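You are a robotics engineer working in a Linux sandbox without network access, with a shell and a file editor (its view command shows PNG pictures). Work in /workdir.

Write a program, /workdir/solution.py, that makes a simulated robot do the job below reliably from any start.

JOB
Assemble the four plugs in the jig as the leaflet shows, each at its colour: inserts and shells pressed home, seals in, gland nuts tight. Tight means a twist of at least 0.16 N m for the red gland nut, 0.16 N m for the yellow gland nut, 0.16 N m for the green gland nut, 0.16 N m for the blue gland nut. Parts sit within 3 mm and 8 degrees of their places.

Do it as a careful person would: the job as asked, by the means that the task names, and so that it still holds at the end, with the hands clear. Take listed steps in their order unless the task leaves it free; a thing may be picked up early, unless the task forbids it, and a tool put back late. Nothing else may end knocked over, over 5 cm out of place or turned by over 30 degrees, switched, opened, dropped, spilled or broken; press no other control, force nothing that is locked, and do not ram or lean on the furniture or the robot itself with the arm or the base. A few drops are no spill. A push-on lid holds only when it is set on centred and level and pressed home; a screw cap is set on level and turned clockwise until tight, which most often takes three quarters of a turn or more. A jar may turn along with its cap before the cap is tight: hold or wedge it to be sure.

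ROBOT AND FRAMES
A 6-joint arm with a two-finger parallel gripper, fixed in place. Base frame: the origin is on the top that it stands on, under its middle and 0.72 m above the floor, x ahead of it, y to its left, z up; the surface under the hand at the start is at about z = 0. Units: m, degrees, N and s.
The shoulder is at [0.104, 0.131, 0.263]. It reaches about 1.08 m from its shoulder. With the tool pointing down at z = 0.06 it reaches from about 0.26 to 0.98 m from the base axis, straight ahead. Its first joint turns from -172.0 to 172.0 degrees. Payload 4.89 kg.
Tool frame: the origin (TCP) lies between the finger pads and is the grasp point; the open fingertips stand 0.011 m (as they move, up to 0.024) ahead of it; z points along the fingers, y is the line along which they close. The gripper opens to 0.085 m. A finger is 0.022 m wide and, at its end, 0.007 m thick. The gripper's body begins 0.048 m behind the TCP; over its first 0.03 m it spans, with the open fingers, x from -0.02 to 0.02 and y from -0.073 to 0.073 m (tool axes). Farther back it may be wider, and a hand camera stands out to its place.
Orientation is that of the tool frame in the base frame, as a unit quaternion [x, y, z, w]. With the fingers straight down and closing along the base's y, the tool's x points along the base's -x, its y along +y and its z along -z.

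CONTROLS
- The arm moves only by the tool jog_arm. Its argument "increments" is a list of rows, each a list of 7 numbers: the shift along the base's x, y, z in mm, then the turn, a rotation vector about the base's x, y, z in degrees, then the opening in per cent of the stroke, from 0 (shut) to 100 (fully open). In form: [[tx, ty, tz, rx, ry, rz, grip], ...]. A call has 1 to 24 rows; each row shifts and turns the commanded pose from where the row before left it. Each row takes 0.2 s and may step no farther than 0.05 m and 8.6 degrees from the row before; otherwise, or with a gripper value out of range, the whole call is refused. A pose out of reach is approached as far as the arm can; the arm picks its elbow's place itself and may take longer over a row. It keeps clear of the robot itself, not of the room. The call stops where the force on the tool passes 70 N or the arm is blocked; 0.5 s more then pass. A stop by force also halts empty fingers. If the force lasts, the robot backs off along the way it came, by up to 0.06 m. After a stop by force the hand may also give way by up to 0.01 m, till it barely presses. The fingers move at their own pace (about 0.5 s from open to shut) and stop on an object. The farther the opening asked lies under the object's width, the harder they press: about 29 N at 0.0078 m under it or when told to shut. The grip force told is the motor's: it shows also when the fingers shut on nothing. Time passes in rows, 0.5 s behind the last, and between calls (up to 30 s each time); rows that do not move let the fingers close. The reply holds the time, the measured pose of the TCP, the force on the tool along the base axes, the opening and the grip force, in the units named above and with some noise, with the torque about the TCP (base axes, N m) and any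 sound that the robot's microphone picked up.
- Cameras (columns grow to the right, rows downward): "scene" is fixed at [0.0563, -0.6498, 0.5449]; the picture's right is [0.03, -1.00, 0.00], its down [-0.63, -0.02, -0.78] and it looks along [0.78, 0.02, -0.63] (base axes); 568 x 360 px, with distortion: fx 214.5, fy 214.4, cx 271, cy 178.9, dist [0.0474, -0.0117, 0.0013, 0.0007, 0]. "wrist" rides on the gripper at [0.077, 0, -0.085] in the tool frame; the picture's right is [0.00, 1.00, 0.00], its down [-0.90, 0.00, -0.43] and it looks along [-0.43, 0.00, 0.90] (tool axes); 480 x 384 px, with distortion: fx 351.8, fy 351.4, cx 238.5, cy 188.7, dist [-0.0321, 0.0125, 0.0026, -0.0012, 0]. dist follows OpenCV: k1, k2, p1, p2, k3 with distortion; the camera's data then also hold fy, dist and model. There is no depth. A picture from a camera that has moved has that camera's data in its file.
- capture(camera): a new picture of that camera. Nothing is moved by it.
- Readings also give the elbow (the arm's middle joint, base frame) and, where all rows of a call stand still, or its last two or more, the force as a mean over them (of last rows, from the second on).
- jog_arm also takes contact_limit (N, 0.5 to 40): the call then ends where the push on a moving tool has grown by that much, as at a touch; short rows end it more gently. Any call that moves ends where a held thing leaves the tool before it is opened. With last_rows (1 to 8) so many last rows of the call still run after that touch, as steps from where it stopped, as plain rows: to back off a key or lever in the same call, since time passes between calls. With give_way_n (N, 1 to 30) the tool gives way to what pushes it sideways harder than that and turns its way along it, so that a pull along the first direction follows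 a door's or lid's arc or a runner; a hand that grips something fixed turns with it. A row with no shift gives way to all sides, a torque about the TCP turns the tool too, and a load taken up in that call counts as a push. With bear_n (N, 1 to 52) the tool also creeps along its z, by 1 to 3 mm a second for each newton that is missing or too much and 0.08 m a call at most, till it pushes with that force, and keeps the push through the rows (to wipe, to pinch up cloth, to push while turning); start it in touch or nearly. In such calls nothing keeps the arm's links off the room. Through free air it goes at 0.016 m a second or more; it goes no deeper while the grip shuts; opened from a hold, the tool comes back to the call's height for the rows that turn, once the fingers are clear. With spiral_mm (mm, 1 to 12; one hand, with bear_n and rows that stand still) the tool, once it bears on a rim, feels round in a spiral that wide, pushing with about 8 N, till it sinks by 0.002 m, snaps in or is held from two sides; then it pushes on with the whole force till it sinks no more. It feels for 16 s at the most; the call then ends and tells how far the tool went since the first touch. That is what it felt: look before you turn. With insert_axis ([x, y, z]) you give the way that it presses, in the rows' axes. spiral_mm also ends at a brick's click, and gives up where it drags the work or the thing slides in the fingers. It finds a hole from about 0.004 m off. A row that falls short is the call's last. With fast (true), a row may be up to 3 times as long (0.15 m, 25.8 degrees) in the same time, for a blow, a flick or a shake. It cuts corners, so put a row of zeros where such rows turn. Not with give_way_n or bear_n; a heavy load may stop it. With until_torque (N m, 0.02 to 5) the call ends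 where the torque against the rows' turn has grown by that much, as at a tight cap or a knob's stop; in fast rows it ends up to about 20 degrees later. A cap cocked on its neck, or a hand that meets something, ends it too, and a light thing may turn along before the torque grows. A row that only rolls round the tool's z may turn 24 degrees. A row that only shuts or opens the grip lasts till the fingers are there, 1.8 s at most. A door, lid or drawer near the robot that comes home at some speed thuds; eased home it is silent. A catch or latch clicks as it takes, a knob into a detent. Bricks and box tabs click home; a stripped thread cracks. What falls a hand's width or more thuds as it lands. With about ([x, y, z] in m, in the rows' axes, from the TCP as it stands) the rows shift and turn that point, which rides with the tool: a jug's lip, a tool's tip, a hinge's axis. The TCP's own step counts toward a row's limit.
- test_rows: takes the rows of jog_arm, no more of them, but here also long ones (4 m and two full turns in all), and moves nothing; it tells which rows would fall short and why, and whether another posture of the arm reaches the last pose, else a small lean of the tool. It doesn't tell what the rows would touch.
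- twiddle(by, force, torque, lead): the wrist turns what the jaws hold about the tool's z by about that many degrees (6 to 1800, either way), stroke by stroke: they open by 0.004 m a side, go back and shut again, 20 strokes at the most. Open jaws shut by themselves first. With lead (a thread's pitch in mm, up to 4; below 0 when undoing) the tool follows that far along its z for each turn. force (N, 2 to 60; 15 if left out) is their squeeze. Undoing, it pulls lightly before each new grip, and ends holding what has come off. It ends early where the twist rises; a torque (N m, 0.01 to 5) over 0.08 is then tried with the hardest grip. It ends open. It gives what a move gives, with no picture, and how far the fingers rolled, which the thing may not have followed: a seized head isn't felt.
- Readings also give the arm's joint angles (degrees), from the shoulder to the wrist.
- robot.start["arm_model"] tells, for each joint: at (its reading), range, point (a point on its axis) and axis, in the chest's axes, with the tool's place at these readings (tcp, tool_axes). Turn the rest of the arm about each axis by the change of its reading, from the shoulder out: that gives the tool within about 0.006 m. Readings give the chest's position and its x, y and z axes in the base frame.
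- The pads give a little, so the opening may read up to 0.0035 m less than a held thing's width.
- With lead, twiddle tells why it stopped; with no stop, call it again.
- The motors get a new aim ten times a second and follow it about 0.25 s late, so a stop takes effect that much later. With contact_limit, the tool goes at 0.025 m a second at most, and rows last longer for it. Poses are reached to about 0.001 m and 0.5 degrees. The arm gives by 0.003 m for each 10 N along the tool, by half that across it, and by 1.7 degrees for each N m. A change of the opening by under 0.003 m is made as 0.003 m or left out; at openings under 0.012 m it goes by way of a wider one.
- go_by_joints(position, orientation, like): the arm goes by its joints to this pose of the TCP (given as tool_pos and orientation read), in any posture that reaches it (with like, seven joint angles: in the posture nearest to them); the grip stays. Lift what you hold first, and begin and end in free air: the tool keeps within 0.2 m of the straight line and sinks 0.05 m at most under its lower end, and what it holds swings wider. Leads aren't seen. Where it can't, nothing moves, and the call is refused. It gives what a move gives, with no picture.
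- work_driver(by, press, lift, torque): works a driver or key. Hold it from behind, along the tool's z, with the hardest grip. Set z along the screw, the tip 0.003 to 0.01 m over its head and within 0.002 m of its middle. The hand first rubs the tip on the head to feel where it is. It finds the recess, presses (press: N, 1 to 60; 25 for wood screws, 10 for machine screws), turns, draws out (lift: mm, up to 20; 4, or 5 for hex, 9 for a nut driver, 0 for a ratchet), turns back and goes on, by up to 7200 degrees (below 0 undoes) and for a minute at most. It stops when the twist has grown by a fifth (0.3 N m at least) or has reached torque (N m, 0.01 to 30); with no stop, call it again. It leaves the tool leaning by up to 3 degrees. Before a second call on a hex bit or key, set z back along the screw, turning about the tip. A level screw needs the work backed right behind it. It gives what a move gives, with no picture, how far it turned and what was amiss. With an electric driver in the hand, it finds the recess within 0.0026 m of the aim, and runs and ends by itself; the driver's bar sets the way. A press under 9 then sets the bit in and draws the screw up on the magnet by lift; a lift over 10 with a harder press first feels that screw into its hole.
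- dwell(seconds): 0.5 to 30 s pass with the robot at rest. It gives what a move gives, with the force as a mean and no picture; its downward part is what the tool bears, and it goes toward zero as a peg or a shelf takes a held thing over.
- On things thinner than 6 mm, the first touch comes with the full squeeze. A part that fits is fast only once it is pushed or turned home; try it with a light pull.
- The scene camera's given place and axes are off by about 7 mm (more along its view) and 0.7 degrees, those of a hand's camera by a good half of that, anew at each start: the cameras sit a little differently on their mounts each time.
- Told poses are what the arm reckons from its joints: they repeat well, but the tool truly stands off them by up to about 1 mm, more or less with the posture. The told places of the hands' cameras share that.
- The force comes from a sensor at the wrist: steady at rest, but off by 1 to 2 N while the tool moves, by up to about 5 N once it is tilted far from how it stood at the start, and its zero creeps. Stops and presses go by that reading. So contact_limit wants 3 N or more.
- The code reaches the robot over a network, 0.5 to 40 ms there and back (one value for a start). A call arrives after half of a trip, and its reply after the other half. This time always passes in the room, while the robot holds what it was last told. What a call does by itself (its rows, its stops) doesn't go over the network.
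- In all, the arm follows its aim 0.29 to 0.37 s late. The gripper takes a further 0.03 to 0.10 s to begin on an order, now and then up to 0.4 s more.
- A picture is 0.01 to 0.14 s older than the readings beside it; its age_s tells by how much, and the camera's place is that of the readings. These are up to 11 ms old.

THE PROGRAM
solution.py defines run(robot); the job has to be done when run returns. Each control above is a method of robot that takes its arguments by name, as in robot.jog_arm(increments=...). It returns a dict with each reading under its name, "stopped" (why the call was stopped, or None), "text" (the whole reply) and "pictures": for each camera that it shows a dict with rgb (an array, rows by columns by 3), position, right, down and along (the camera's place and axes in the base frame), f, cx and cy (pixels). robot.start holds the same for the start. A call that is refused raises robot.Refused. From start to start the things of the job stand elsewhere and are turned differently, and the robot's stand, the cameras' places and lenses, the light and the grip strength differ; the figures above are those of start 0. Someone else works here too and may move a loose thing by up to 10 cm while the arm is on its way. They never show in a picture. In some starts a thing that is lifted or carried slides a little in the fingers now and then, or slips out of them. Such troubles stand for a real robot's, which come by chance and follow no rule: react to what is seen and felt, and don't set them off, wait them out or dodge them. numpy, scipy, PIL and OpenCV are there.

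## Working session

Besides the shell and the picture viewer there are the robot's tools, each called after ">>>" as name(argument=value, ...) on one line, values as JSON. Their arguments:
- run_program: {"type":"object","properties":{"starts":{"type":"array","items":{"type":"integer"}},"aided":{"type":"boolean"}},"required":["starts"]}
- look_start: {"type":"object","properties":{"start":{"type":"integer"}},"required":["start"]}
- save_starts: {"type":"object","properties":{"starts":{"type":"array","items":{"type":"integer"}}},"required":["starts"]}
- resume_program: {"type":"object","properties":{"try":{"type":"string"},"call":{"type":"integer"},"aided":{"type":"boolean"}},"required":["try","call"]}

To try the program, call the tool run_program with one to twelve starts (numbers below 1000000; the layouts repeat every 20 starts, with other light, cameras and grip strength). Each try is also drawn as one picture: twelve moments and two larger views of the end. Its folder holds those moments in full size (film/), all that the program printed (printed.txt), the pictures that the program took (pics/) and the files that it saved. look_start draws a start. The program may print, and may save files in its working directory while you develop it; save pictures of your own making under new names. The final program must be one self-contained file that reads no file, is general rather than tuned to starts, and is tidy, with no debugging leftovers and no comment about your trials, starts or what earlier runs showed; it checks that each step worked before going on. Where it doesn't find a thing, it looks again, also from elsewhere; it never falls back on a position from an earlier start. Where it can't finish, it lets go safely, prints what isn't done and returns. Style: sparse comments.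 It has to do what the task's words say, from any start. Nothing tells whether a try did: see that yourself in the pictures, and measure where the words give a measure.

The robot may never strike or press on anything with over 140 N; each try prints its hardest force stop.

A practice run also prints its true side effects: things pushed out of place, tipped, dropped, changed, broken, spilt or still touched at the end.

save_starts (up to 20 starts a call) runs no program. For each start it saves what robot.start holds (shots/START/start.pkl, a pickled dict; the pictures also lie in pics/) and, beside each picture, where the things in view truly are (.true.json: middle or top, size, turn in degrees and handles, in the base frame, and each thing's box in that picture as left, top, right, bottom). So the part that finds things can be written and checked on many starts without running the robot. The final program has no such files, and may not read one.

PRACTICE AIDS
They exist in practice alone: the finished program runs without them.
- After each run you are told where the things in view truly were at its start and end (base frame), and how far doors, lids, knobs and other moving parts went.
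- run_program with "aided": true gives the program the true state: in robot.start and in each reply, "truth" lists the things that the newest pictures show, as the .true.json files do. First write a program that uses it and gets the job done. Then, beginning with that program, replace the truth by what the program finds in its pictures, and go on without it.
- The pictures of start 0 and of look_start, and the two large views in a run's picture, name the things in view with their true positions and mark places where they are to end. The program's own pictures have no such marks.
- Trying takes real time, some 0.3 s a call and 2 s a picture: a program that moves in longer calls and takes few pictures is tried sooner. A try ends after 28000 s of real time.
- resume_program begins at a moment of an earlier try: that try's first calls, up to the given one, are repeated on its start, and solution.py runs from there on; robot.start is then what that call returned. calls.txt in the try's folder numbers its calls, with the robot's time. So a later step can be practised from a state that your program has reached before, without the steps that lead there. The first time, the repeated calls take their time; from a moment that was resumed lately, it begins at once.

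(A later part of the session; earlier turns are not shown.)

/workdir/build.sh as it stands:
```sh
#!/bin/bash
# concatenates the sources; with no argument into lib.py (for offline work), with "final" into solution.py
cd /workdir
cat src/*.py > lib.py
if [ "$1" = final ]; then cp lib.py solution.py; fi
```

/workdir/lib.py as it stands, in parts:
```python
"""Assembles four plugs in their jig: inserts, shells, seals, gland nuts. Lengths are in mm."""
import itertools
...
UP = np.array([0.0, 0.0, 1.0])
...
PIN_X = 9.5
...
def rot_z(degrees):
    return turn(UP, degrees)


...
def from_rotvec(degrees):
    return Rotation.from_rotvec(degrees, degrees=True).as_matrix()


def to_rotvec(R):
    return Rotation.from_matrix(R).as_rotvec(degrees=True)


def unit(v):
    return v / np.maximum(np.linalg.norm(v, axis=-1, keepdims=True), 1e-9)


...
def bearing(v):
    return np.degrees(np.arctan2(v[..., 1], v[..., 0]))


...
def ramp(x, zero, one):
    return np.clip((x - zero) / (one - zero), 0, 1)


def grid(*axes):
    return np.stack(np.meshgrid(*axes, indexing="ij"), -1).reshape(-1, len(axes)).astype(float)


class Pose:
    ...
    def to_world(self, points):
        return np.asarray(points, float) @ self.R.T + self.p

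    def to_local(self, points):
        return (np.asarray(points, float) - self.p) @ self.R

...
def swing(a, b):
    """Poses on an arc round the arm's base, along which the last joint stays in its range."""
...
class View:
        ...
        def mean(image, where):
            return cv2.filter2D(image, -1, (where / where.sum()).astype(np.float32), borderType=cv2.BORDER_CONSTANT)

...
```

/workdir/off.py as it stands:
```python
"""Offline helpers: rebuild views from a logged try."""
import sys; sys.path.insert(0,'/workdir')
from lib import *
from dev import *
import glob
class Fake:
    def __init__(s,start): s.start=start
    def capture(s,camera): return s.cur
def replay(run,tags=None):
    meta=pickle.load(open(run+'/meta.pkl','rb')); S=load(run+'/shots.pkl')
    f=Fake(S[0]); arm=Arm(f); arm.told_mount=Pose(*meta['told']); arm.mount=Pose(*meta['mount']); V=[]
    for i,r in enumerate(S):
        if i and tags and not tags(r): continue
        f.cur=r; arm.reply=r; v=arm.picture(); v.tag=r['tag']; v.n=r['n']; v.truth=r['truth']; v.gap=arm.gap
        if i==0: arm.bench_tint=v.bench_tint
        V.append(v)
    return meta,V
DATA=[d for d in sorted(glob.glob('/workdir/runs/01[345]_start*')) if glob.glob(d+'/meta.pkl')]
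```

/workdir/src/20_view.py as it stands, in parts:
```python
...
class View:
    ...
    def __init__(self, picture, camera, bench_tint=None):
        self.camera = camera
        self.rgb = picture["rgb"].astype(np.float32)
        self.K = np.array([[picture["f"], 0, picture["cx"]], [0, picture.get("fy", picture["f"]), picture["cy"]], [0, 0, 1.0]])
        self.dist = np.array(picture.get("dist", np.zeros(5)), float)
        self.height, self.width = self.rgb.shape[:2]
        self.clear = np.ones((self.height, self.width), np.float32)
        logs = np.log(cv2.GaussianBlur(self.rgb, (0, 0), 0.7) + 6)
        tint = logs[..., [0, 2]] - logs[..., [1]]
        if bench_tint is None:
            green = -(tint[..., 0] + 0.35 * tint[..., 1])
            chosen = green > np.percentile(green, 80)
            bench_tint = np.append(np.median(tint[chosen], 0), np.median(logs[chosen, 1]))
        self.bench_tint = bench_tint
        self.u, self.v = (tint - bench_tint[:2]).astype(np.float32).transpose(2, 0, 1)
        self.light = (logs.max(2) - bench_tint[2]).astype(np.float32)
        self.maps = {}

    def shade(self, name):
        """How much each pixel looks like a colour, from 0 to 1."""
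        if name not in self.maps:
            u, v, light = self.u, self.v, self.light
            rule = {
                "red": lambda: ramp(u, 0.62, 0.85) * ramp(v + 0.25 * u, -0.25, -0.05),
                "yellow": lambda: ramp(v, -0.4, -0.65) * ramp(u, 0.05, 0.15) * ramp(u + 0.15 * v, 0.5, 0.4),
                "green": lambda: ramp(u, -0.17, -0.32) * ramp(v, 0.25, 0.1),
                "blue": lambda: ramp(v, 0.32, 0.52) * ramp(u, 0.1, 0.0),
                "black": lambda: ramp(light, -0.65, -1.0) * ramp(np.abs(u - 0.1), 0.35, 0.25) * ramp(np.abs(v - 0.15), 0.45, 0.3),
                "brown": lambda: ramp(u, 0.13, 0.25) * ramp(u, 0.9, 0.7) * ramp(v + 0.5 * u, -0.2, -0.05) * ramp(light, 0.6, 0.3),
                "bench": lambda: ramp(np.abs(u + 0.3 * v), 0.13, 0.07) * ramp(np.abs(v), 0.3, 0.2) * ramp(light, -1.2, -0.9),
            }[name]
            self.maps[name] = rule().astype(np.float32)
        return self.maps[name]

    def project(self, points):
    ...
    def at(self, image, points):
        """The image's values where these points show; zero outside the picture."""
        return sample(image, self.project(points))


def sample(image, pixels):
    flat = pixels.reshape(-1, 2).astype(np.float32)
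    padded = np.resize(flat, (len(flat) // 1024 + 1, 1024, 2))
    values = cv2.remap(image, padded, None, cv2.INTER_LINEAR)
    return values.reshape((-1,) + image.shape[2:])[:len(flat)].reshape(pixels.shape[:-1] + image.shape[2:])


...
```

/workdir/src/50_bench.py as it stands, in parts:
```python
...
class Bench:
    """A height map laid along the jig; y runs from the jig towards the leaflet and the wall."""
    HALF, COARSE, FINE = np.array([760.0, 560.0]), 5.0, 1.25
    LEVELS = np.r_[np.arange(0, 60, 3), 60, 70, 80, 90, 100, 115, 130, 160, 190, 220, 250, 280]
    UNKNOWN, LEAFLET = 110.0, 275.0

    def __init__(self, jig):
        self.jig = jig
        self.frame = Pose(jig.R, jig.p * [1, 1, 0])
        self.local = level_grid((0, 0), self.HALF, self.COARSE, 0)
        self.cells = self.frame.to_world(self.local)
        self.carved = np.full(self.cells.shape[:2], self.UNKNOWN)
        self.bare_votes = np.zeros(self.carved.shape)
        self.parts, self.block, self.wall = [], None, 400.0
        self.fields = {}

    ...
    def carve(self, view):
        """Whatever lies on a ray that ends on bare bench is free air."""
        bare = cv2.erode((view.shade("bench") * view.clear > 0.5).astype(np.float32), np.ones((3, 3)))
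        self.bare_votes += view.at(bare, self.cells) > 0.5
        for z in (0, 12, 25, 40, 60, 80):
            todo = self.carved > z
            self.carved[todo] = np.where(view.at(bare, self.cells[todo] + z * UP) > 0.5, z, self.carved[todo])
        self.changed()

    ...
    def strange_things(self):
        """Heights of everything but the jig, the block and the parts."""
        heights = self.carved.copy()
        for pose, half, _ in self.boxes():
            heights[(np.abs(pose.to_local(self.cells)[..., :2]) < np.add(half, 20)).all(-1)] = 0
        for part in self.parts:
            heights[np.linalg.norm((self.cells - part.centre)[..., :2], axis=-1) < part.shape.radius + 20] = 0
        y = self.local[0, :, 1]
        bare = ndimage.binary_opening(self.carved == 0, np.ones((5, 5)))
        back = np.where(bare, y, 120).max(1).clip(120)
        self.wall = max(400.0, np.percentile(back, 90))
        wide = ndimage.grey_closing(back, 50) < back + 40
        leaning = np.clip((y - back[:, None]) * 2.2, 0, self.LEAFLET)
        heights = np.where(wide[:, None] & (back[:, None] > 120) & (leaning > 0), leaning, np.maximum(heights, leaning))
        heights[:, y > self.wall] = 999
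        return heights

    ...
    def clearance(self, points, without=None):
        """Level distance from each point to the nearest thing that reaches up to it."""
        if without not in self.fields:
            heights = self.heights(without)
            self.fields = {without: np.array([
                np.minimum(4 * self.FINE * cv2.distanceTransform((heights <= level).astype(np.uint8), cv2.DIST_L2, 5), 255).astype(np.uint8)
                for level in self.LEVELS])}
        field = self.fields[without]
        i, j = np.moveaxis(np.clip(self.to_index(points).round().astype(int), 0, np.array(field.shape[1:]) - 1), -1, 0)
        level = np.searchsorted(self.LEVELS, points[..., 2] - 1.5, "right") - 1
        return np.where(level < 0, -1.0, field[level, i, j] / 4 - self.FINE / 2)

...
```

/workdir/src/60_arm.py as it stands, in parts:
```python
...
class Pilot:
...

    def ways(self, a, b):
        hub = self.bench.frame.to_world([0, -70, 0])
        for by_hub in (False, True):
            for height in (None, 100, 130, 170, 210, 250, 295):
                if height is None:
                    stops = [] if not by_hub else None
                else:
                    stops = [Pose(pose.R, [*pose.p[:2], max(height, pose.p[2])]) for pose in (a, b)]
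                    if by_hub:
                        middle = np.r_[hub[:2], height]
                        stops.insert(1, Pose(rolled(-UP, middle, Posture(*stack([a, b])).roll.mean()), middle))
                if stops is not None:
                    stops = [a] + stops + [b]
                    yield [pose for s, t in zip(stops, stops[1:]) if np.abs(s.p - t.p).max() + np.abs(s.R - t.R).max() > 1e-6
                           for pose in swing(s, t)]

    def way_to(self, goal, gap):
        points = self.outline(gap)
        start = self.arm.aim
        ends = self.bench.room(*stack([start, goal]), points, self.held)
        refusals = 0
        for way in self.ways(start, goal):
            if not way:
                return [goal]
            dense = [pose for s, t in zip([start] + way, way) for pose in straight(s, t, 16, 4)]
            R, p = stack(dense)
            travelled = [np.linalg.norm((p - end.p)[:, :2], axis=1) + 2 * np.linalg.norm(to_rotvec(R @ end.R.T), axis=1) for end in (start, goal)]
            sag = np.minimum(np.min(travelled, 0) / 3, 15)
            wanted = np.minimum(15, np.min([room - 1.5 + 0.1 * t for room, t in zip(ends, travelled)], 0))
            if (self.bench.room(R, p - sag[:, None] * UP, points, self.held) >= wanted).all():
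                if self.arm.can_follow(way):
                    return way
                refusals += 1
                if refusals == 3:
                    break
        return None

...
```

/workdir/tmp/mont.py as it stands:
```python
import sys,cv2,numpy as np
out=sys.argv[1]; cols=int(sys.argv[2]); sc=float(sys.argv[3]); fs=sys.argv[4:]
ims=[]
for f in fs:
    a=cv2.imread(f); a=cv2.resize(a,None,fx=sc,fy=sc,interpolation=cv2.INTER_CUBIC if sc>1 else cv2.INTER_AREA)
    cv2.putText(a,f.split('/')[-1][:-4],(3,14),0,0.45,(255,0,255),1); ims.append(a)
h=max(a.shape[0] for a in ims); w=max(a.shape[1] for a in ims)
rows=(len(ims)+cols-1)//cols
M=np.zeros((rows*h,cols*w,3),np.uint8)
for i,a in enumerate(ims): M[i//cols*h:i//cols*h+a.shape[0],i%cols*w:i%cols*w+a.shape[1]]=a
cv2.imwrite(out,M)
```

View /workdir/tmp/a.png

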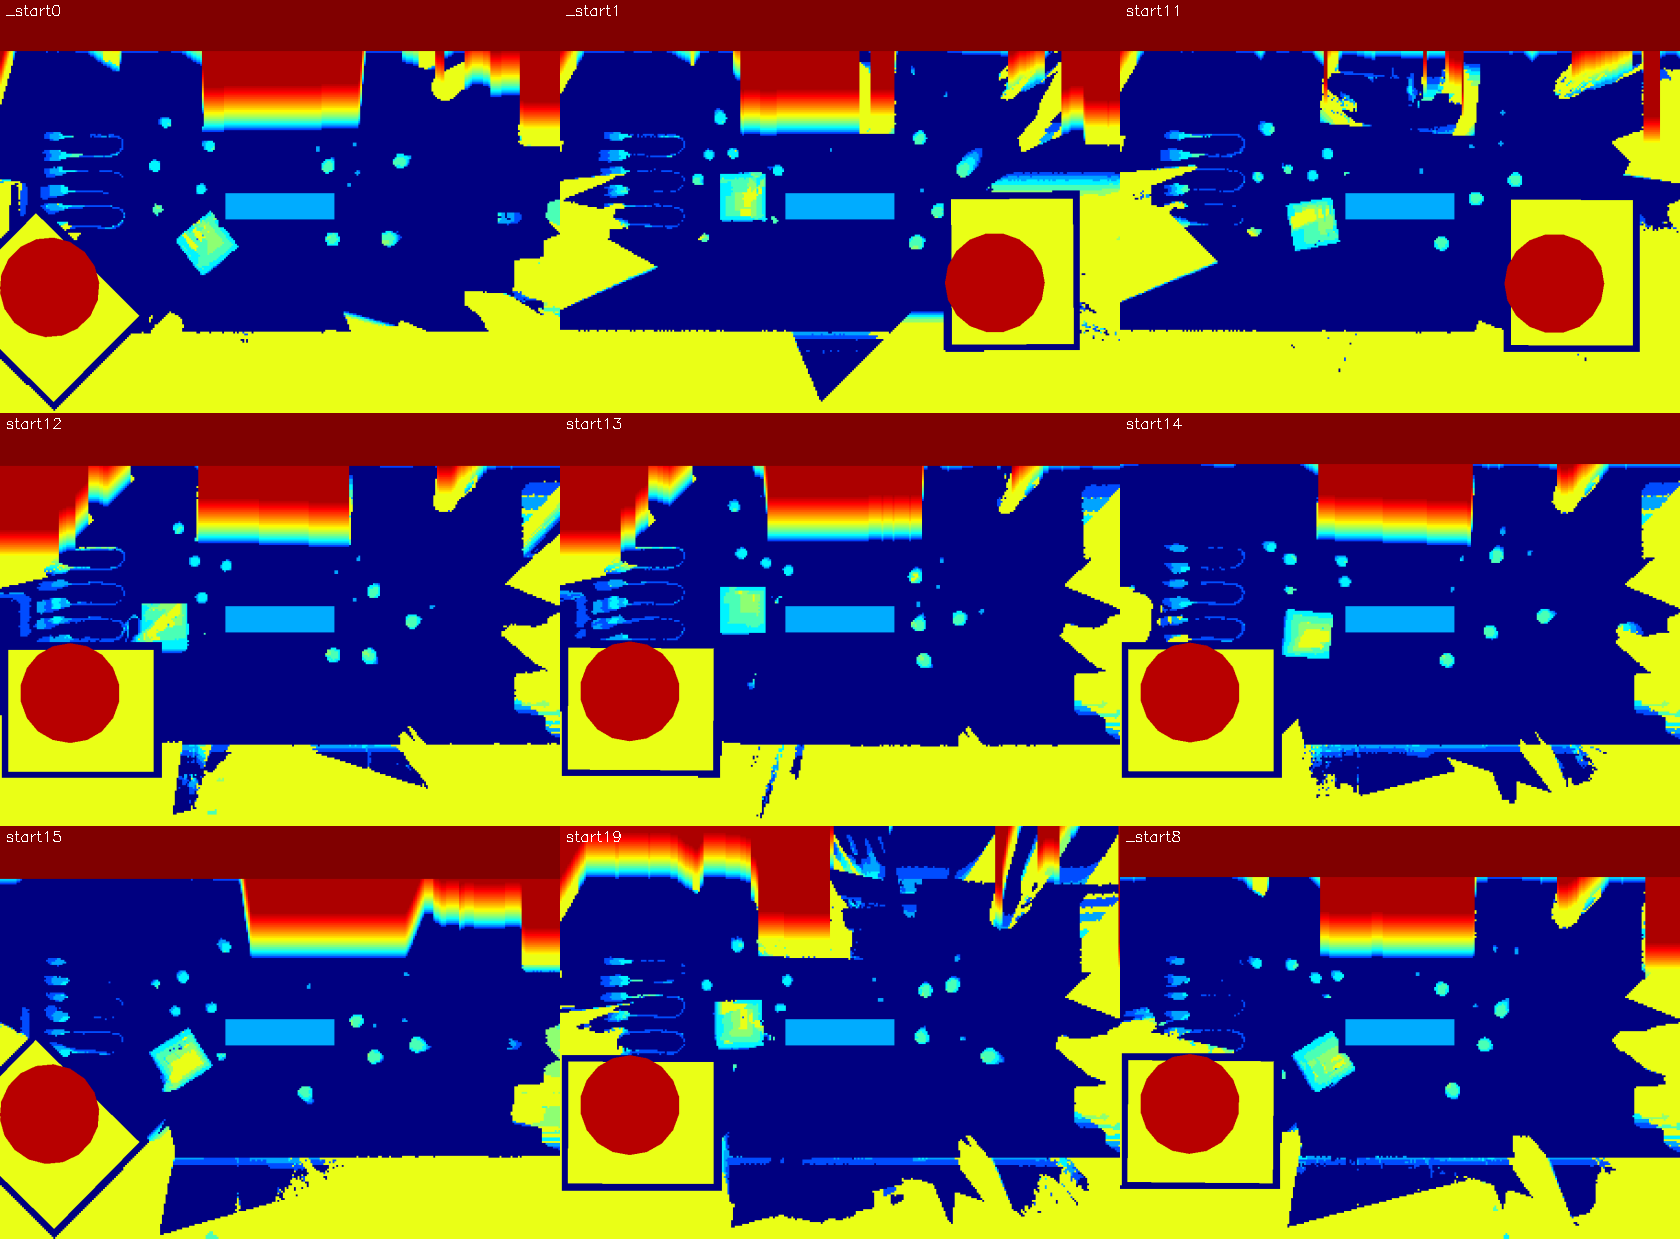

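```bash
cd /workdir && cat > tmp/m2.py <<'EOF'
import sys; sys.path.insert(0,'/workdir')
from off import *
ims=[]
for d,ks in [('013_start0',(11,12)),('014_start11',(0,11)),('014_start19',(11,12)),('014_start15',(10,11))]:
    meta,V=replay('runs/'+d); row=[]
    for k in ks:
        v=V[k]; g=cv2.GaussianBlur(v.u+.3*v.v,(0,0),1)
        row+=[v.rgb[:,:,::-1].astype(np.uint8),cv2.applyColorMap((ramp(g,-.1,.3)*255).astype(np.uint8),cv2.COLORMAP_JET)]
    ims.append(np.hstack(row))
cv2.imwrite('tmp/a.png',cv2.resize(np.vstack(ims),None,fx=.8,fy=.8,interpolation=cv2.INTER_AREA))
EOF
python tmp/m2.py
```

```text
(no output)
```

View /workdir/tmp/a.png

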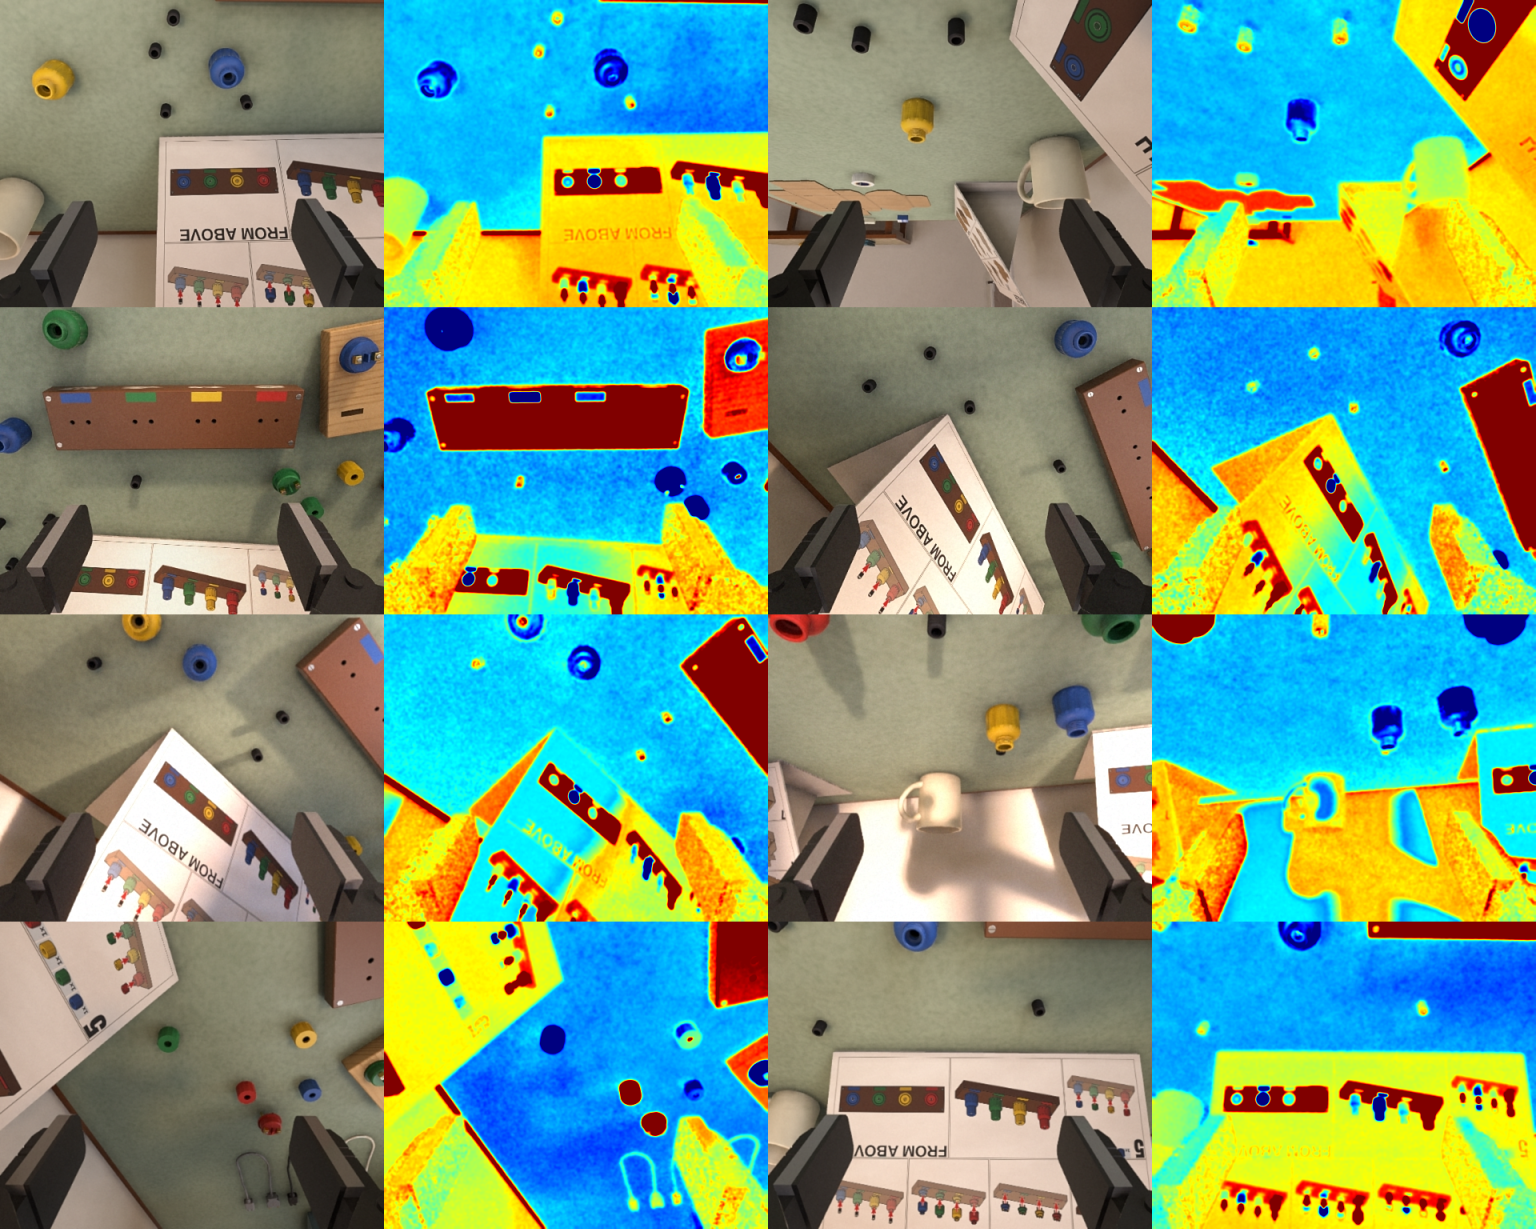

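```bash
cd /workdir && python - <<'EOF'
s=open('src/20_view.py').read()
s=s.replace('''"bench": lambda: ramp(np.abs(u + 0.3 * v), 0.13, 0.07) * ramp(np.abs(v), 0.3, 0.2) * ramp(light, -1.2, -0.9),''',
'''"bench": lambda: (ramp(np.abs(cv2.GaussianBlur(u + 0.3 * v, (0, 0), 1) + 0.04), 0.115, 0.085)
                                  * ramp(np.abs(v), 0.35, 0.25) * ramp(light, -1.2, -0.9) * (self.rgb.max(2) < 232)),''')
s=s.replace('''        self.maps = {}
''','''        self.tone = cv2.GaussianBlur(np.sqrt(self.rgb + 4), (0, 0), 0.5)
        self.maps = {}
''')
open('src/20_view.py','w').write(s)
s=open('src/50_bench.py').read()
s=s.replace('''    UNKNOWN, LEAFLET = 110.0, 275.0
''','''    UNKNOWN, LEAFLET, WALL = 110.0, 275.0, 415.0
''')
s=s.replace('''        self.bare_votes = np.zeros(self.carved.shape)
        self.parts, self.block, self.wall = [], None, 400.0
''','''        self.parts, self.block = [], None
''')
s=s.replace('''        self.bare_votes += view.at(bare, self.cells) > 0.5
''','')
s=s.replace('''        bare = ndimage.binary_opening(self.carved == 0, np.ones((5, 5)))
        back = np.where(bare, y, 120).max(1).clip(120)
        self.wall = max(400.0, np.percentile(back, 90))
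''','''        areas = ndimage.label(ndimage.binary_opening(self.carved == 0, np.ones((5, 5))))[0]
        bare = areas == np.bincount(areas[areas > 0], minlength=2)[1:].argmax() + 1
        back = np.where(bare, y, 120).max(1).clip(120)
''')
s=s.replace("self.wall","self.WALL")
s=s.replace("np.minimum(4 * self.FINE * cv2.distanceTransform((heights <= level).astype(np.uint8), cv2.DIST_L2, 5), 255).astype(np.uint8)","(4 * self.FINE * cv2.distanceTransform((heights <= level).astype(np.uint8), cv2.DIST_L2, 5).clip(0, 50)).astype(np.uint8)")
open('src/50_bench.py','w').write(s)
s=open('src/60_arm.py').read()
a=s.index("    def ways(self"); b=s.index("    def way_to(")
s=s[:a]+'''    def ways(self, a, b):
        """Ways between two poses: direct, over the top, and round by the front of the bench."""
        frame = self.bench.frame
        routes = [[]]
        for front in (np.inf, 90, -60):
            for height in (100, 130, 170, 210, 250, 295):
                sides = []
                for end in (a, b):
                    x, y, z = frame.to_local(end.p)
                    sides.append([Pose(end.R, frame.to_world(p)) for p in ((x, y, max(z, min(height, 130))), (x, min(y, front), max(z, height)))])
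                routes.append(sides[0] + sides[1][::-1])
        for route in routes:
            stops = [a] + route + [b]
            yield [pose for s, t in zip(stops, stops[1:]) if np.abs(s.p - t.p).max() + np.abs(s.R - t.R).max() > 1e-6 for pose in swing(s, t)]

'''+s[b:]
open('src/60_arm.py','w').write(s)
EOF
cat > src/40_parts.py <<'EOF'


# ---------------------------------------------------------------- the parts' shapes

RADIALS = rot_z(np.arange(0, 360, 15))[:, :, 0]


def spread(a, b, step=1.2):
    count = max(1, int(round(np.linalg.norm(b - a) / step)))
    return a + (np.arange(count)[:, None] + 0.5) / count * (b - a)


class Lathe:
    """A round solid; its section runs counter-clockwise through (radius, z)."""

    def __init__(self, section, x=0.0):
        self.section, self.offset = np.array(section, float), np.array([x, 0.0, 0.0])
        steps = np.roll(self.section, -1, 0) - self.section
        self.normals = unit(steps[:, ::-1] * [1, -1])
        self.map = np.zeros((480, 240), np.uint8)
        cv2.fillPoly(self.map, [((self.section + [0, 30]) * 8).round().astype(np.int32)], 1)
        rings = [RADIALS * r + z * UP + self.offset for r, z in self.section]
        self.pieces = [np.r_[a, b] for a, b, step in zip(rings, rings[1:], steps) if step[1] > 0]

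    def inside(self, points):
        q = points - self.offset
        rows, columns = ((q[..., 2] + 30) * 8).round().astype(int), (np.hypot(q[..., 0], q[..., 1]) * 8).round().astype(int)
        return self.map[rows.clip(0, 479), columns.clip(0, 239)] > 0

    def edges(self, eye):
        eye = eye - self.offset
        for i, ((r, z), normal) in enumerate(zip(self.section, self.normals)):
            if r > 0:
                count = int(2 * np.pi * r / 1.2)
                frames = rot_z(np.arange(count) * 360 / count)
                ring = frames[:, :, 0] * r + z * UP
                facing = [((frames[:, :, 0] * n[0] + n[1] * UP) * (eye - ring)).sum(1) for n in (self.normals[i - 1], normal)]
                shows = (facing[0] * facing[1] < 0) | (self.normals[i - 1] @ normal < 0.5)
                yield ring[shows] + self.offset, frames[shows, :, 1]
            if normal[0] > 0.05:
                cosine = (r - normal[1] * (eye[2] - z) / normal[0]) / max(np.hypot(*eye[:2]), 1e-6)
                for side in (-1, 1) if abs(cosine) < 1 else ():
                    radial = rot_z(bearing(eye) + side * np.degrees(np.arccos(cosine)))[:, 0]
                    a, b = (radial * radius + height * UP for radius, height in self.section[[i, (i + 1) % len(self.section)]])
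                    yield spread(a, b) + self.offset, np.tile(unit(b - a), (len(spread(a, b)), 1))


class Box:
    def __init__(self, centre, half):
        self.centre, self.half = np.array(centre, float), np.array(half, float)
        self.pieces = [self.centre + grid([-1, 1], [-1, 1], [-1, 1]) * self.half]

    def inside(self, points):
        return (np.abs(points - self.centre) < self.half).all(-1)

    def edges(self, eye):
        for a, b in itertools.combinations(self.pieces[0], 2):
            if np.count_nonzero(a - b) == 1:
                yield spread(a, b), np.tile(unit(b - a), (len(spread(a, b)), 1))


class Shape:
    """A part about the middle of its bounding box, z up as it sits in the plug."""

    def __init__(self, name, body, extras=()):
        self.name, self.body, self.solids = name, body, [body, *extras]
        self.pieces = [piece for solid in self.solids for piece in solid.pieces]
        self.hull = np.unique(np.concatenate(self.pieces).round(2), axis=0)
        self.radius = np.linalg.norm(self.hull, axis=1).max()
        self.half_height = self.hull[:, 2].max()
        self.middle = np.average([piece.mean(0) for piece in body.pieces], 0, [np.ptp(piece, axis=0).prod() for piece in body.pieces])

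    def edges(self, eye):
        """Points of the outline and creases that show from the eye, with their directions."""
        points, directions = (np.concatenate(items) for items in zip(*(edge for solid in self.solids for edge in solid.edges(eye))))
        sight = points[:, None] + unit(eye - points)[:, None] * np.r_[0.6, 1.2, np.arange(2, 46, 1.5)][:, None]
        outward = unit(points * [1, 1, 0]) * 0.15
        hidden = np.any([solid.inside(sight + outward[:, None]) for solid in self.solids], 0).any(1)
        return points[~hidden], directions[~hidden]


INSERT = Shape("insert", Lathe([(0, -3), (18.5, -3), (18.5, 1.5), (15.6, 1.5), (15.6, 12), (0, 12)]), [
    *(Lathe([(0, -22), (1.2, -22), (2, -20.5), (2, -3), (0, -3)], x) for x in (-PIN_X, PIN_X)),
    *(Box((x, 0, 16), (3, 4, 4)) for x in (-PIN_X, PIN_X)),
    *(Lathe([(0, 20), (2.3, 20), (2.3, 22), (0, 22)], x) for x in (-PIN_X, PIN_X)),
    Box((0, 0, 16), (0.8, 4, 4))])
SHELL = Shape("shell", Lathe([(16, -22), (19, -22), (19, 4), (17.5, 8), (10, 13), (9.5, 13.5), (9.5, 22), (7, 22), (7, 14), (4.5, 14), (4.5, 9), (16, 3)]))
NUT = Shape("gland nut", Lathe([(10, -11), (13.8, -11), (13.8, 11), (4.6, 11), (4.6, 9), (10, 9)]))
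SEAL = Shape("seal", Lathe([(4, -9), (6.5, -9), (6.5, 9), (4, 9)]))


class Part:
    def __init__(self, shape, colour, pose=None):
        self.shape, self.colour, self.pose = shape, colour, pose

    def __str__(self):
        return self.shape.name if self.shape is SEAL else f"{self.colour} {self.shape.name}"

    @property
    def centre(self):
        return self.pose.p

    def solids(self):
        return [self.pose.to_world(piece) for piece in self.shape.pieces]
EOF
cat > src/45_fit.py <<'EOF'


# ---------------------------------------------------------------- finding parts in pictures

def edge_profiles(shape, pose, view, reach):
    """The shape's visible edge points, their pixels and normals, and the contrast along those normals."""
    points, directions = shape.edges(pose.to_local(view.camera.p))
    pixels = view.project(pose.to_world(points))
    along = view.project(pose.to_world(points + directions)) - pixels
    scale = view.K[0, 0] / np.linalg.norm(pose.p - view.camera.p)
    keep = (sample(view.clear, pixels) > 0.99) & (np.linalg.norm(along, axis=1) > 0.3 * scale)
    points, pixels, along = points[keep], pixels[keep], unit(along[keep])
    normals = along[:, ::-1] * [1, -1]
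    offsets = np.arange(-np.ceil(2 * reach) - 1, np.ceil(2 * reach) + 2) / 2
    spots = pixels[:, None] + normals[:, None] * offsets[:, None]
    tones = sum(sample(view.tone, spots + along[:, None] * side) for side in (-1, 0, 1)) / 3
    contrast = np.linalg.norm(tones[:, 2:] - tones[:, :-2], axis=-1)
    return points, pixels, normals, offsets[1:-1], contrast


def edge_support(shape, pose, views):
    """The share of the shape's edges that the pictures bear out."""
    found = []
    for view in views:
        *_, offsets, contrast = edge_profiles(shape, pose, view, 2.5)
        near = contrast[:, np.abs(offsets) <= 0.5].max(1, initial=0)
        found.append(ramp(near, 0.15, 0.7) * ramp(near / (contrast.max(1, initial=0) + 1e-6), 0.5, 0.9))
    return np.concatenate(found).sum() / (sum(map(len, found)) + 10)


def fit_edges(shape, pose, views, freedom, axes=None, reach=2.5):
    """Moves the shape onto the pictures' edges. Freedom is how far it may shift (mm) and turn (degrees) in these axes."""
    axes = np.eye(3) if axes is None else axes
    start, x, freedom = pose, np.zeros(6), np.maximum(np.array(freedom, float), 1e-3)

    def moved(x):
        return Pose(from_rotvec(axes @ x[3:]) @ start.R, start.p + axes @ x[:3])

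    for spread_mm in np.geomspace(reach, 0.2, 9):
        pose, nudged = moved(x), [moved(x + 0.1 * step) for step in np.eye(6)]
        normal_matrix, pull = np.diag(freedom ** -2), -x * freedom ** -2
        for view in views:
            width = max(spread_mm * view.K[0, 0] / np.linalg.norm(pose.p - view.camera.p), 0.6)
            points, pixels, normals, offsets, contrast = edge_profiles(shape, pose, view, 2.5 * width + 0.5)
            left, middle, right = contrast[:, :-2], contrast[:, 1:-1], contrast[:, 2:]
            peak = (middle >= left) & (middle > right)
            where = offsets[1:-1] + 0.25 * (left - right) / np.where(peak, left - 2 * middle + right, -1e9)
            chance = peak * ramp(middle, 0.15, 1.5) * np.exp(-0.5 * (where / width) ** 2)
            errors = (chance * where).sum(1) / (chance.sum(1) + 1e-9)
            weights = chance.sum(1) / (chance.sum(1) + 0.25) / (3 * width) ** 2
            slopes = np.array([((view.project(other.to_world(points)) - pixels) * normals).sum(1) / 0.1 for other in nudged])
            normal_matrix += (slopes * weights) @ slopes.T
            pull += (slopes * weights) @ errors
        x = x + np.linalg.solve(normal_matrix, pull)
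    return moved(x)
EOF
./build.sh; cat >> off.py <<'EOF'
SH={'insert':INSERT,'shell':SHELL,'nut':NUT,'seal':SEAL}
def shape_of(name): return SH[name.split()[-1]]
def draw(shape,pose,v,size=56,out=280):
    c=v.project(pose.p); s=v.K[0,0]/np.linalg.norm(pose.p-v.camera.p); k=out/(size*s)
    M=np.array([[k,0,out/2-k*c[0]],[0,k,out/2-k*c[1]]]); im=cv2.warpAffine(np.clip(v.rgb[:,:,::-1]*1.25,0,255).astype(np.uint8),M,(out,out),flags=cv2.INTER_CUBIC)
    P,_=shape.edges(pose.to_local(v.camera.p))
    for q in v.project(pose.to_world(P))@M[:,:2].T+M[:,2]: cv2.circle(im,(int(q[0]*16),int(q[1]*16)),14,(255,255,255),-1,cv2.LINE_AA,4)
    return im
def sheet(ims,cols,path='/workdir/tmp/a.png'):
    ims=list(ims); ims+=[ims[0]*0]*(-len(ims)%cols); cv2.imwrite(path,np.vstack([np.hstack(ims[i:i+cols]) for i in range(0,len(ims),cols)]))
EOF
cat > tmp/f1.py <<'EOF'
import sys; sys.path.insert(0,'/workdir')
from off import *
ims=[]
for d in DATA[:3]:
    meta,V=replay(d,lambda r:r['tag'] not in('jig','survey'))
    n=0
    for tag in dict.fromkeys(v.tag for v in V[1:]):
        vs=[v for v in V if v.tag==tag]
        ts=[t for t in meta['T'].values() if t['name']==tag]; t=max(ts,key=lambda t:np.hypot(*t['centre'][:2]))
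        if t['tilt']>1: continue
        if 'insert' in tag:
            n+=1
            if n>1: continue
        sh=shape_of(tag); p0=Pose(rot_z(t['yaw']),np.array(t['centre'])*1000); t0=time.time()
        p=fit_edges(sh,p0,vs,[5,5,5,.01,.01,10*(sh is INSERT)])
        print(d[-7:],tag,p.p-p0.p,to_rotvec(p.R@p0.R.T),round(edge_support(sh,p,vs),2),round(time.time()-t0,2))
        ims+=[draw(sh,p,v,2.3*sh.radius) for v in vs]
sheet(ims,6)
EOF
python tmp/f1.py
```

```text
_start0 red pin insert [ 0.  -0.1  0.6] [ 0.  -0.  -0.2] 0.73 0.22
_start0 yellow gland nut [-0.3  0.2 -0.4] [ 0. -0.  0.] 0.69 0.04
_start0 cord seal [-0.2  1.   0.3] [ 0. -0.  0.] 0.74 0.03
_start0 yellow plug shell [-0.1  0.4 -0.3] [-0. -0.  0.] 0.79 0.07
_start1 yellow pin insert [-0.1  0.2 -0.7] [-0.  -0.  -0.6] 0.75 0.21
_start1 red gland nut [-0.  -0.3 -1.3] [-0. -0.  0.] 0.78 0.04
_start1 cord seal [-0.1  0.1 -1.5] [-0.  0.  0.] 0.75 0.03
_start1 blue plug shell [-0.3 -0.6 -1.6] [-0.  0.  0.] 0.72 0.06
start11 yellow pin insert [-0.4  0.6 -0.2] [ 0.   0.  -0.3] 0.81 0.21
start11 red gland nut [ 0.5  0.  -2. ] [-0.  0.  0.] 0.72 0.04
start11 cord seal [ 0.4  0.8 -0.7] [ 0. -0.  0.] 0.83 0.03
start11 green plug shell [-0.1  0.8 -0.4] [0. 0. 0.] 0.79 0.06
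```

View /workdir/tmp/a.png

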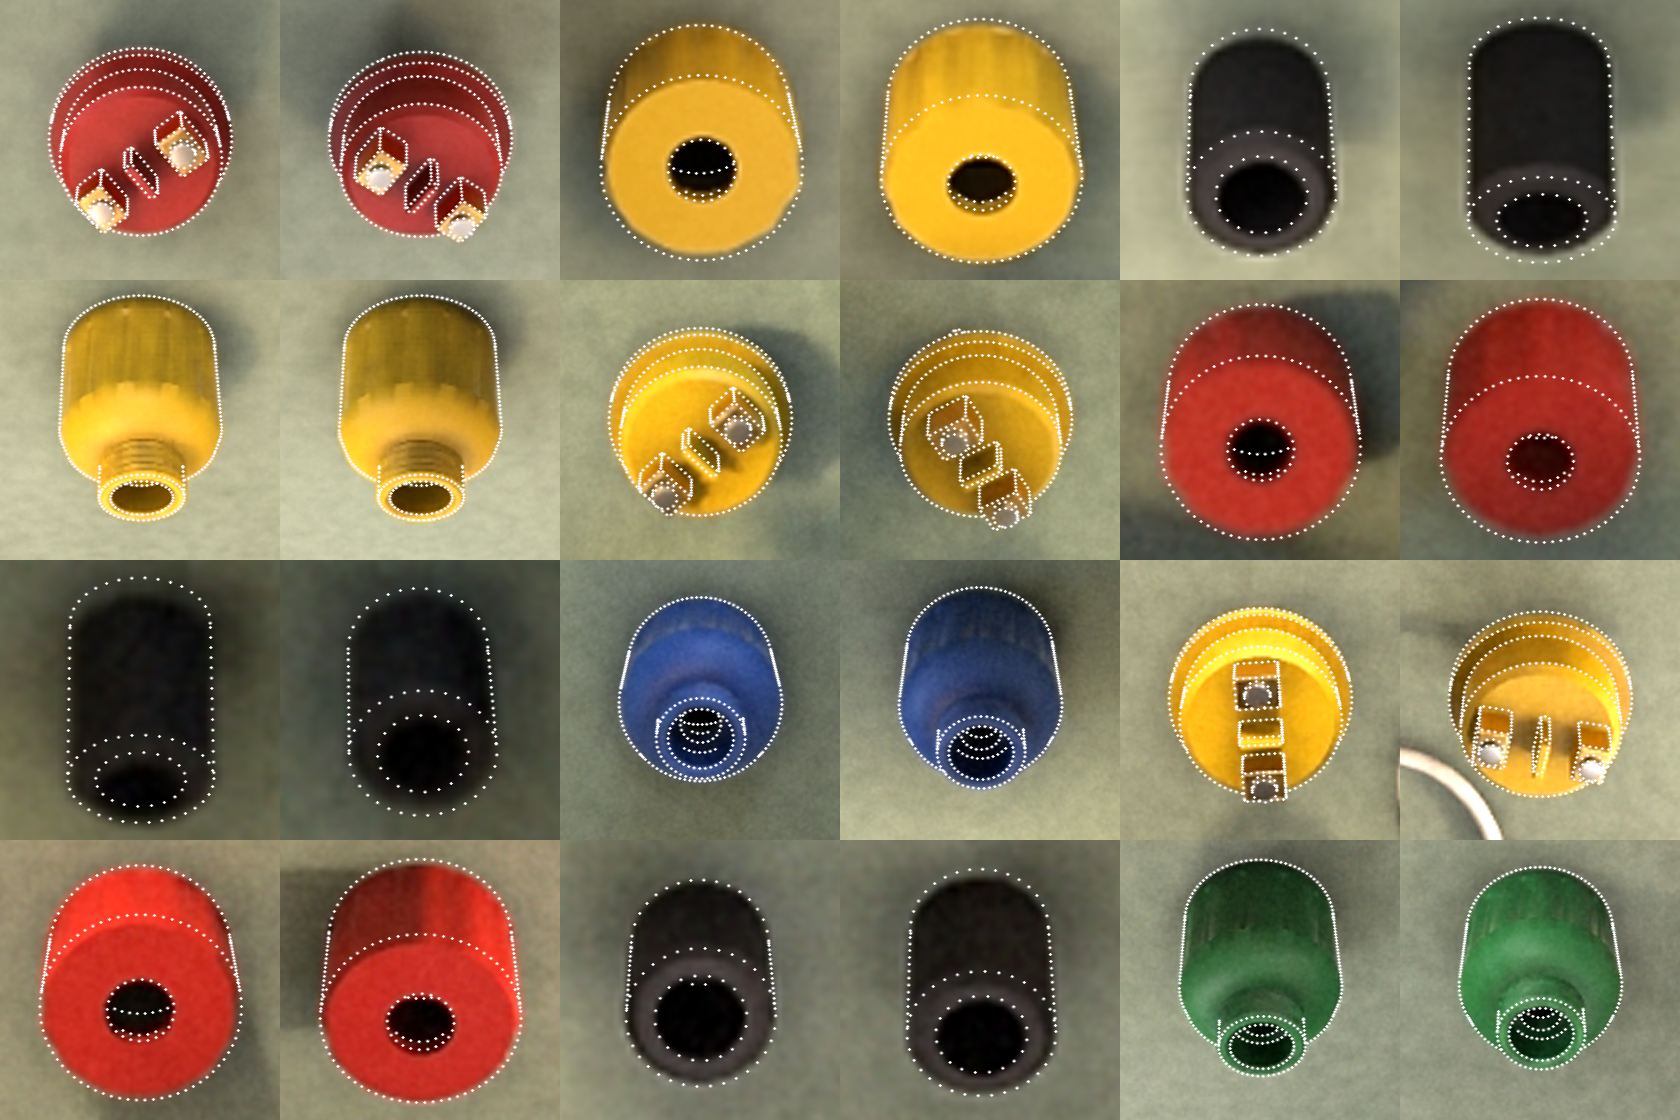

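```bash
cd /workdir && cat > tmp/f2.py <<'EOF'
import sys; sys.path.insert(0,'/workdir')
from off import *
kind=sys.argv[1]
def mk(q):
    if kind=='seal': return Shape('s',Lathe([(q['ri'],-q['h']),(q['rc'],-q['h']),(q['R'],-6.5),(q['R'],6.5),(q['rc'],q['h']),(q['ri'],q['h'])]))
    if kind=='nut': return Shape('s',Lathe([(10,-q['hb']),(q['rb'],-q['hb']),(q['R'],-7),(q['R'],7),(q['rc'],q['h']),(q['ri'],q['h']),(q['ri'],q['zi']),(10,q['zi'])]))
    if kind=='shell': return Shape('s',Lathe([(16,-q['hb']),(q['rb'],-q['hb']),(q['R'],-18),(q['R'],q['z1']),(q['r2'],q['z2']),(q['r3'],q['z3']),(q['rn'],q['z4']),(q['rt'],q['h']),(q['ri'],q['h']),(q['ri'],8),(16,2)]))
    return Shape("insert", Lathe([(0,q['z0']),(q['R0'],q['z0']),(q['R'],q['z1']),(q['r'],q['z1']),(q['r2'],q['z2']),(0,q['z2'])]), [
    *(Lathe([(0,-22),(q['pt'],-22),(q['pr'],-20),(q['pr'],q['z0']),(0,q['z0'])], x) for x in (-PIN_X, PIN_X)),
    *(Box((x,0,(q['z2']+q['tz'])/2),(q['tx'],q['ty'],(q['tz']-q['z2'])/2)) for x in (-q['tc'],q['tc'])),
    *(Lathe([(0,q['tz']),(q['sr'],q['tz']),(q['sr'],q['sz']),(0,q['sz'])], x) for x in (-q['tc'],q['tc'])),
    Box((0,0,(q['z2']+q['dz'])/2),(q['dx'],q['dy'],(q['dz']-q['z2'])/2))])
q=dict(seal=dict(ri=3.8,rc=6,R=6.4,h=8.6),nut=dict(hb=10.8,rb=13.4,R=13.7,rc=13.3,h=10.8,ri=4.5,zi=9),
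 shell=dict(hb=21.8,rb=18.6,R=19,z1=4,r2=17.5,z2=8,r3=12,z3=12,rn=9.5,z4=13.5,rt=9.3,h=21.9,ri=7),
 insert=dict(z0=-3,R0=18.3,R=18.3,z1=1.5,r=15.8,r2=15.5,z2=12,pt=1.2,pr=2,tx=3,ty=4,tz=20,tc=9.5,sr=2.3,sz=22,dx=.8,dy=4,dz=20))[kind]
items=[]
for d in DATA:
    meta,V=replay(d,lambda r:r['tag'].endswith(kind))
    for tag in dict.fromkeys(v.tag for v in V[1:]):
        vs=[v for v in V if v.tag==tag]
        t=max([t for t in meta['T'].values() if t['name']==tag],key=lambda t:np.hypot(*t['centre'][:2]))
        if t['tilt']>1 or len(vs)<2: continue
        items.append([Pose(rot_z(t['yaw']),np.array(t['centre'])*1000),vs,np.array(t['centre'])*1000])
items=items[:14]
def score(q):
    sh=mk(q); S=[]
    for p,vs,_ in items:
        for v in vs:
            *_,o,c=edge_profiles(sh,p,v,.5); S.append(np.minimum(c[:,len(o)//2],3).mean())
    return np.mean(S)
for it,step in enumerate((.3,.2,.15,.1)):
    sh=mk(q)
    for i in items: i[0]=fit_edges(sh,i[0],i[1],[5,5,5,.01,.01,10*(kind=='insert')],reach=1)
    best=score(q)
    for k in q:
        for s in(step,-step):
            w=dict(q); w[k]+=s; b=score(w)
            if b>best: best,q=b,w; break
    print(round(best,3),{k:round(v,2) for k,v in q.items()},flush=True)
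print(np.array([i[0].p-i[2] for i in items]).T)
sheet([draw(mk(q),p,v,2.3*sh.radius) for p,vs,_ in items[:6] for v in vs[1:]],6,f'tmp/fit_{kind}.png')
EOF
(python tmp/f2.py insert > tmp/ins.txt &  for k in seal nut shell; do python tmp/f2.py $k | tail -4; done; wait); tail -4 tmp/ins.txt; python tmp/mont.py tmp/a.png 1 1 tmp/fit_*.png
```

```text
2.404 {'ri': 3.6, 'rc': 6.3, 'R': 6.6, 'h': 8.55}
[[-0.1 -0.1  0.4  0.9 -1.   0.2 -0.   1.4 -0.3  0. ]
 [ 1.   0.1  0.8 -0.4 -0.2 -0.5 -0.7  0.6  0.7 -0.2]
 [ 0.3 -0.9 -0.2  0.7 -0.   0.8 -0.2 -0.4 -0.2  0.2]]
1.587 {'hb': 10.05, 'rb': 13.85, 'R': 13.9, 'rc': 12.9, 'h': 11.1, 'ri': 4.7, 'zi': 8.25}
[[-0.2 -0.1  0.5  0.1 -0.1  0.5  0.3 -0.6 -0.1 -0.6]
 [ 0.1 -0.3  0.  -0.3 -0.9 -0.2  0.5  0.5 -0.1 -0. ]
 [ 0.2 -1.5 -1.3  0.1 -1.4 -0.3 -0.6 -0.   0.3  0.2]]
1.657 {'hb': 21.6, 'rb': 18.45, 'R': 18.7, 'z1': 4.75, 'r2': 17.75, 'z2': 7.85, 'r3': 12, 'z3': 12, 'rn': 10.1, 'z4': 14.25, 'rt': 9.7, 'h': 21.6, 'ri': 6.9}
[[-0.5 -0.2  0.  -0.3 -0.4  0.6 -0.3  0.3 -0.5  0.1]
 [ 0.6 -0.5  0.7 -0.7  0.2  0.1  0.4  0.3  0.4  0.1]
 [-0.2 -1.6 -0.6  0.2 -0.6  0.6 -0.4 -0.2 -0.4 -0.2]]
1.411 {'z0': -2.35, 'R0': 18.4, 'R': 18.55, 'z1': 1.3, 'r': 15.5, 'r2': 15.5, 'z2': 11.9, 'pt': 0.95, 'pr': 1.7, 'tx': 2.9, 'ty': 3.95, 'tz': 20, 'tc': 9.5, 'sr': 2.15, 'sz': 21.7, 'dx': 0.75, 'dy': 3.75, 'dz': 20.75}
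[[ 0.  -0.1 -0.8 -0.5 -0.1  0.4 -0.4  0.6  0.2 -0.3 -0.1  0.5 -0.  -0.7]
 [-0.1  0.5 -0.   0.6  0.2  0.1  0.7  0.8  1.  -0.1 -0.8 -0.1 -0.8  0.4]
 [ 0.5  0.5  0.6  0.  -0.9 -0.9 -0.3 -0.5 -0.9 -0.1  0.   0.1  0.3 -0.7]]
```

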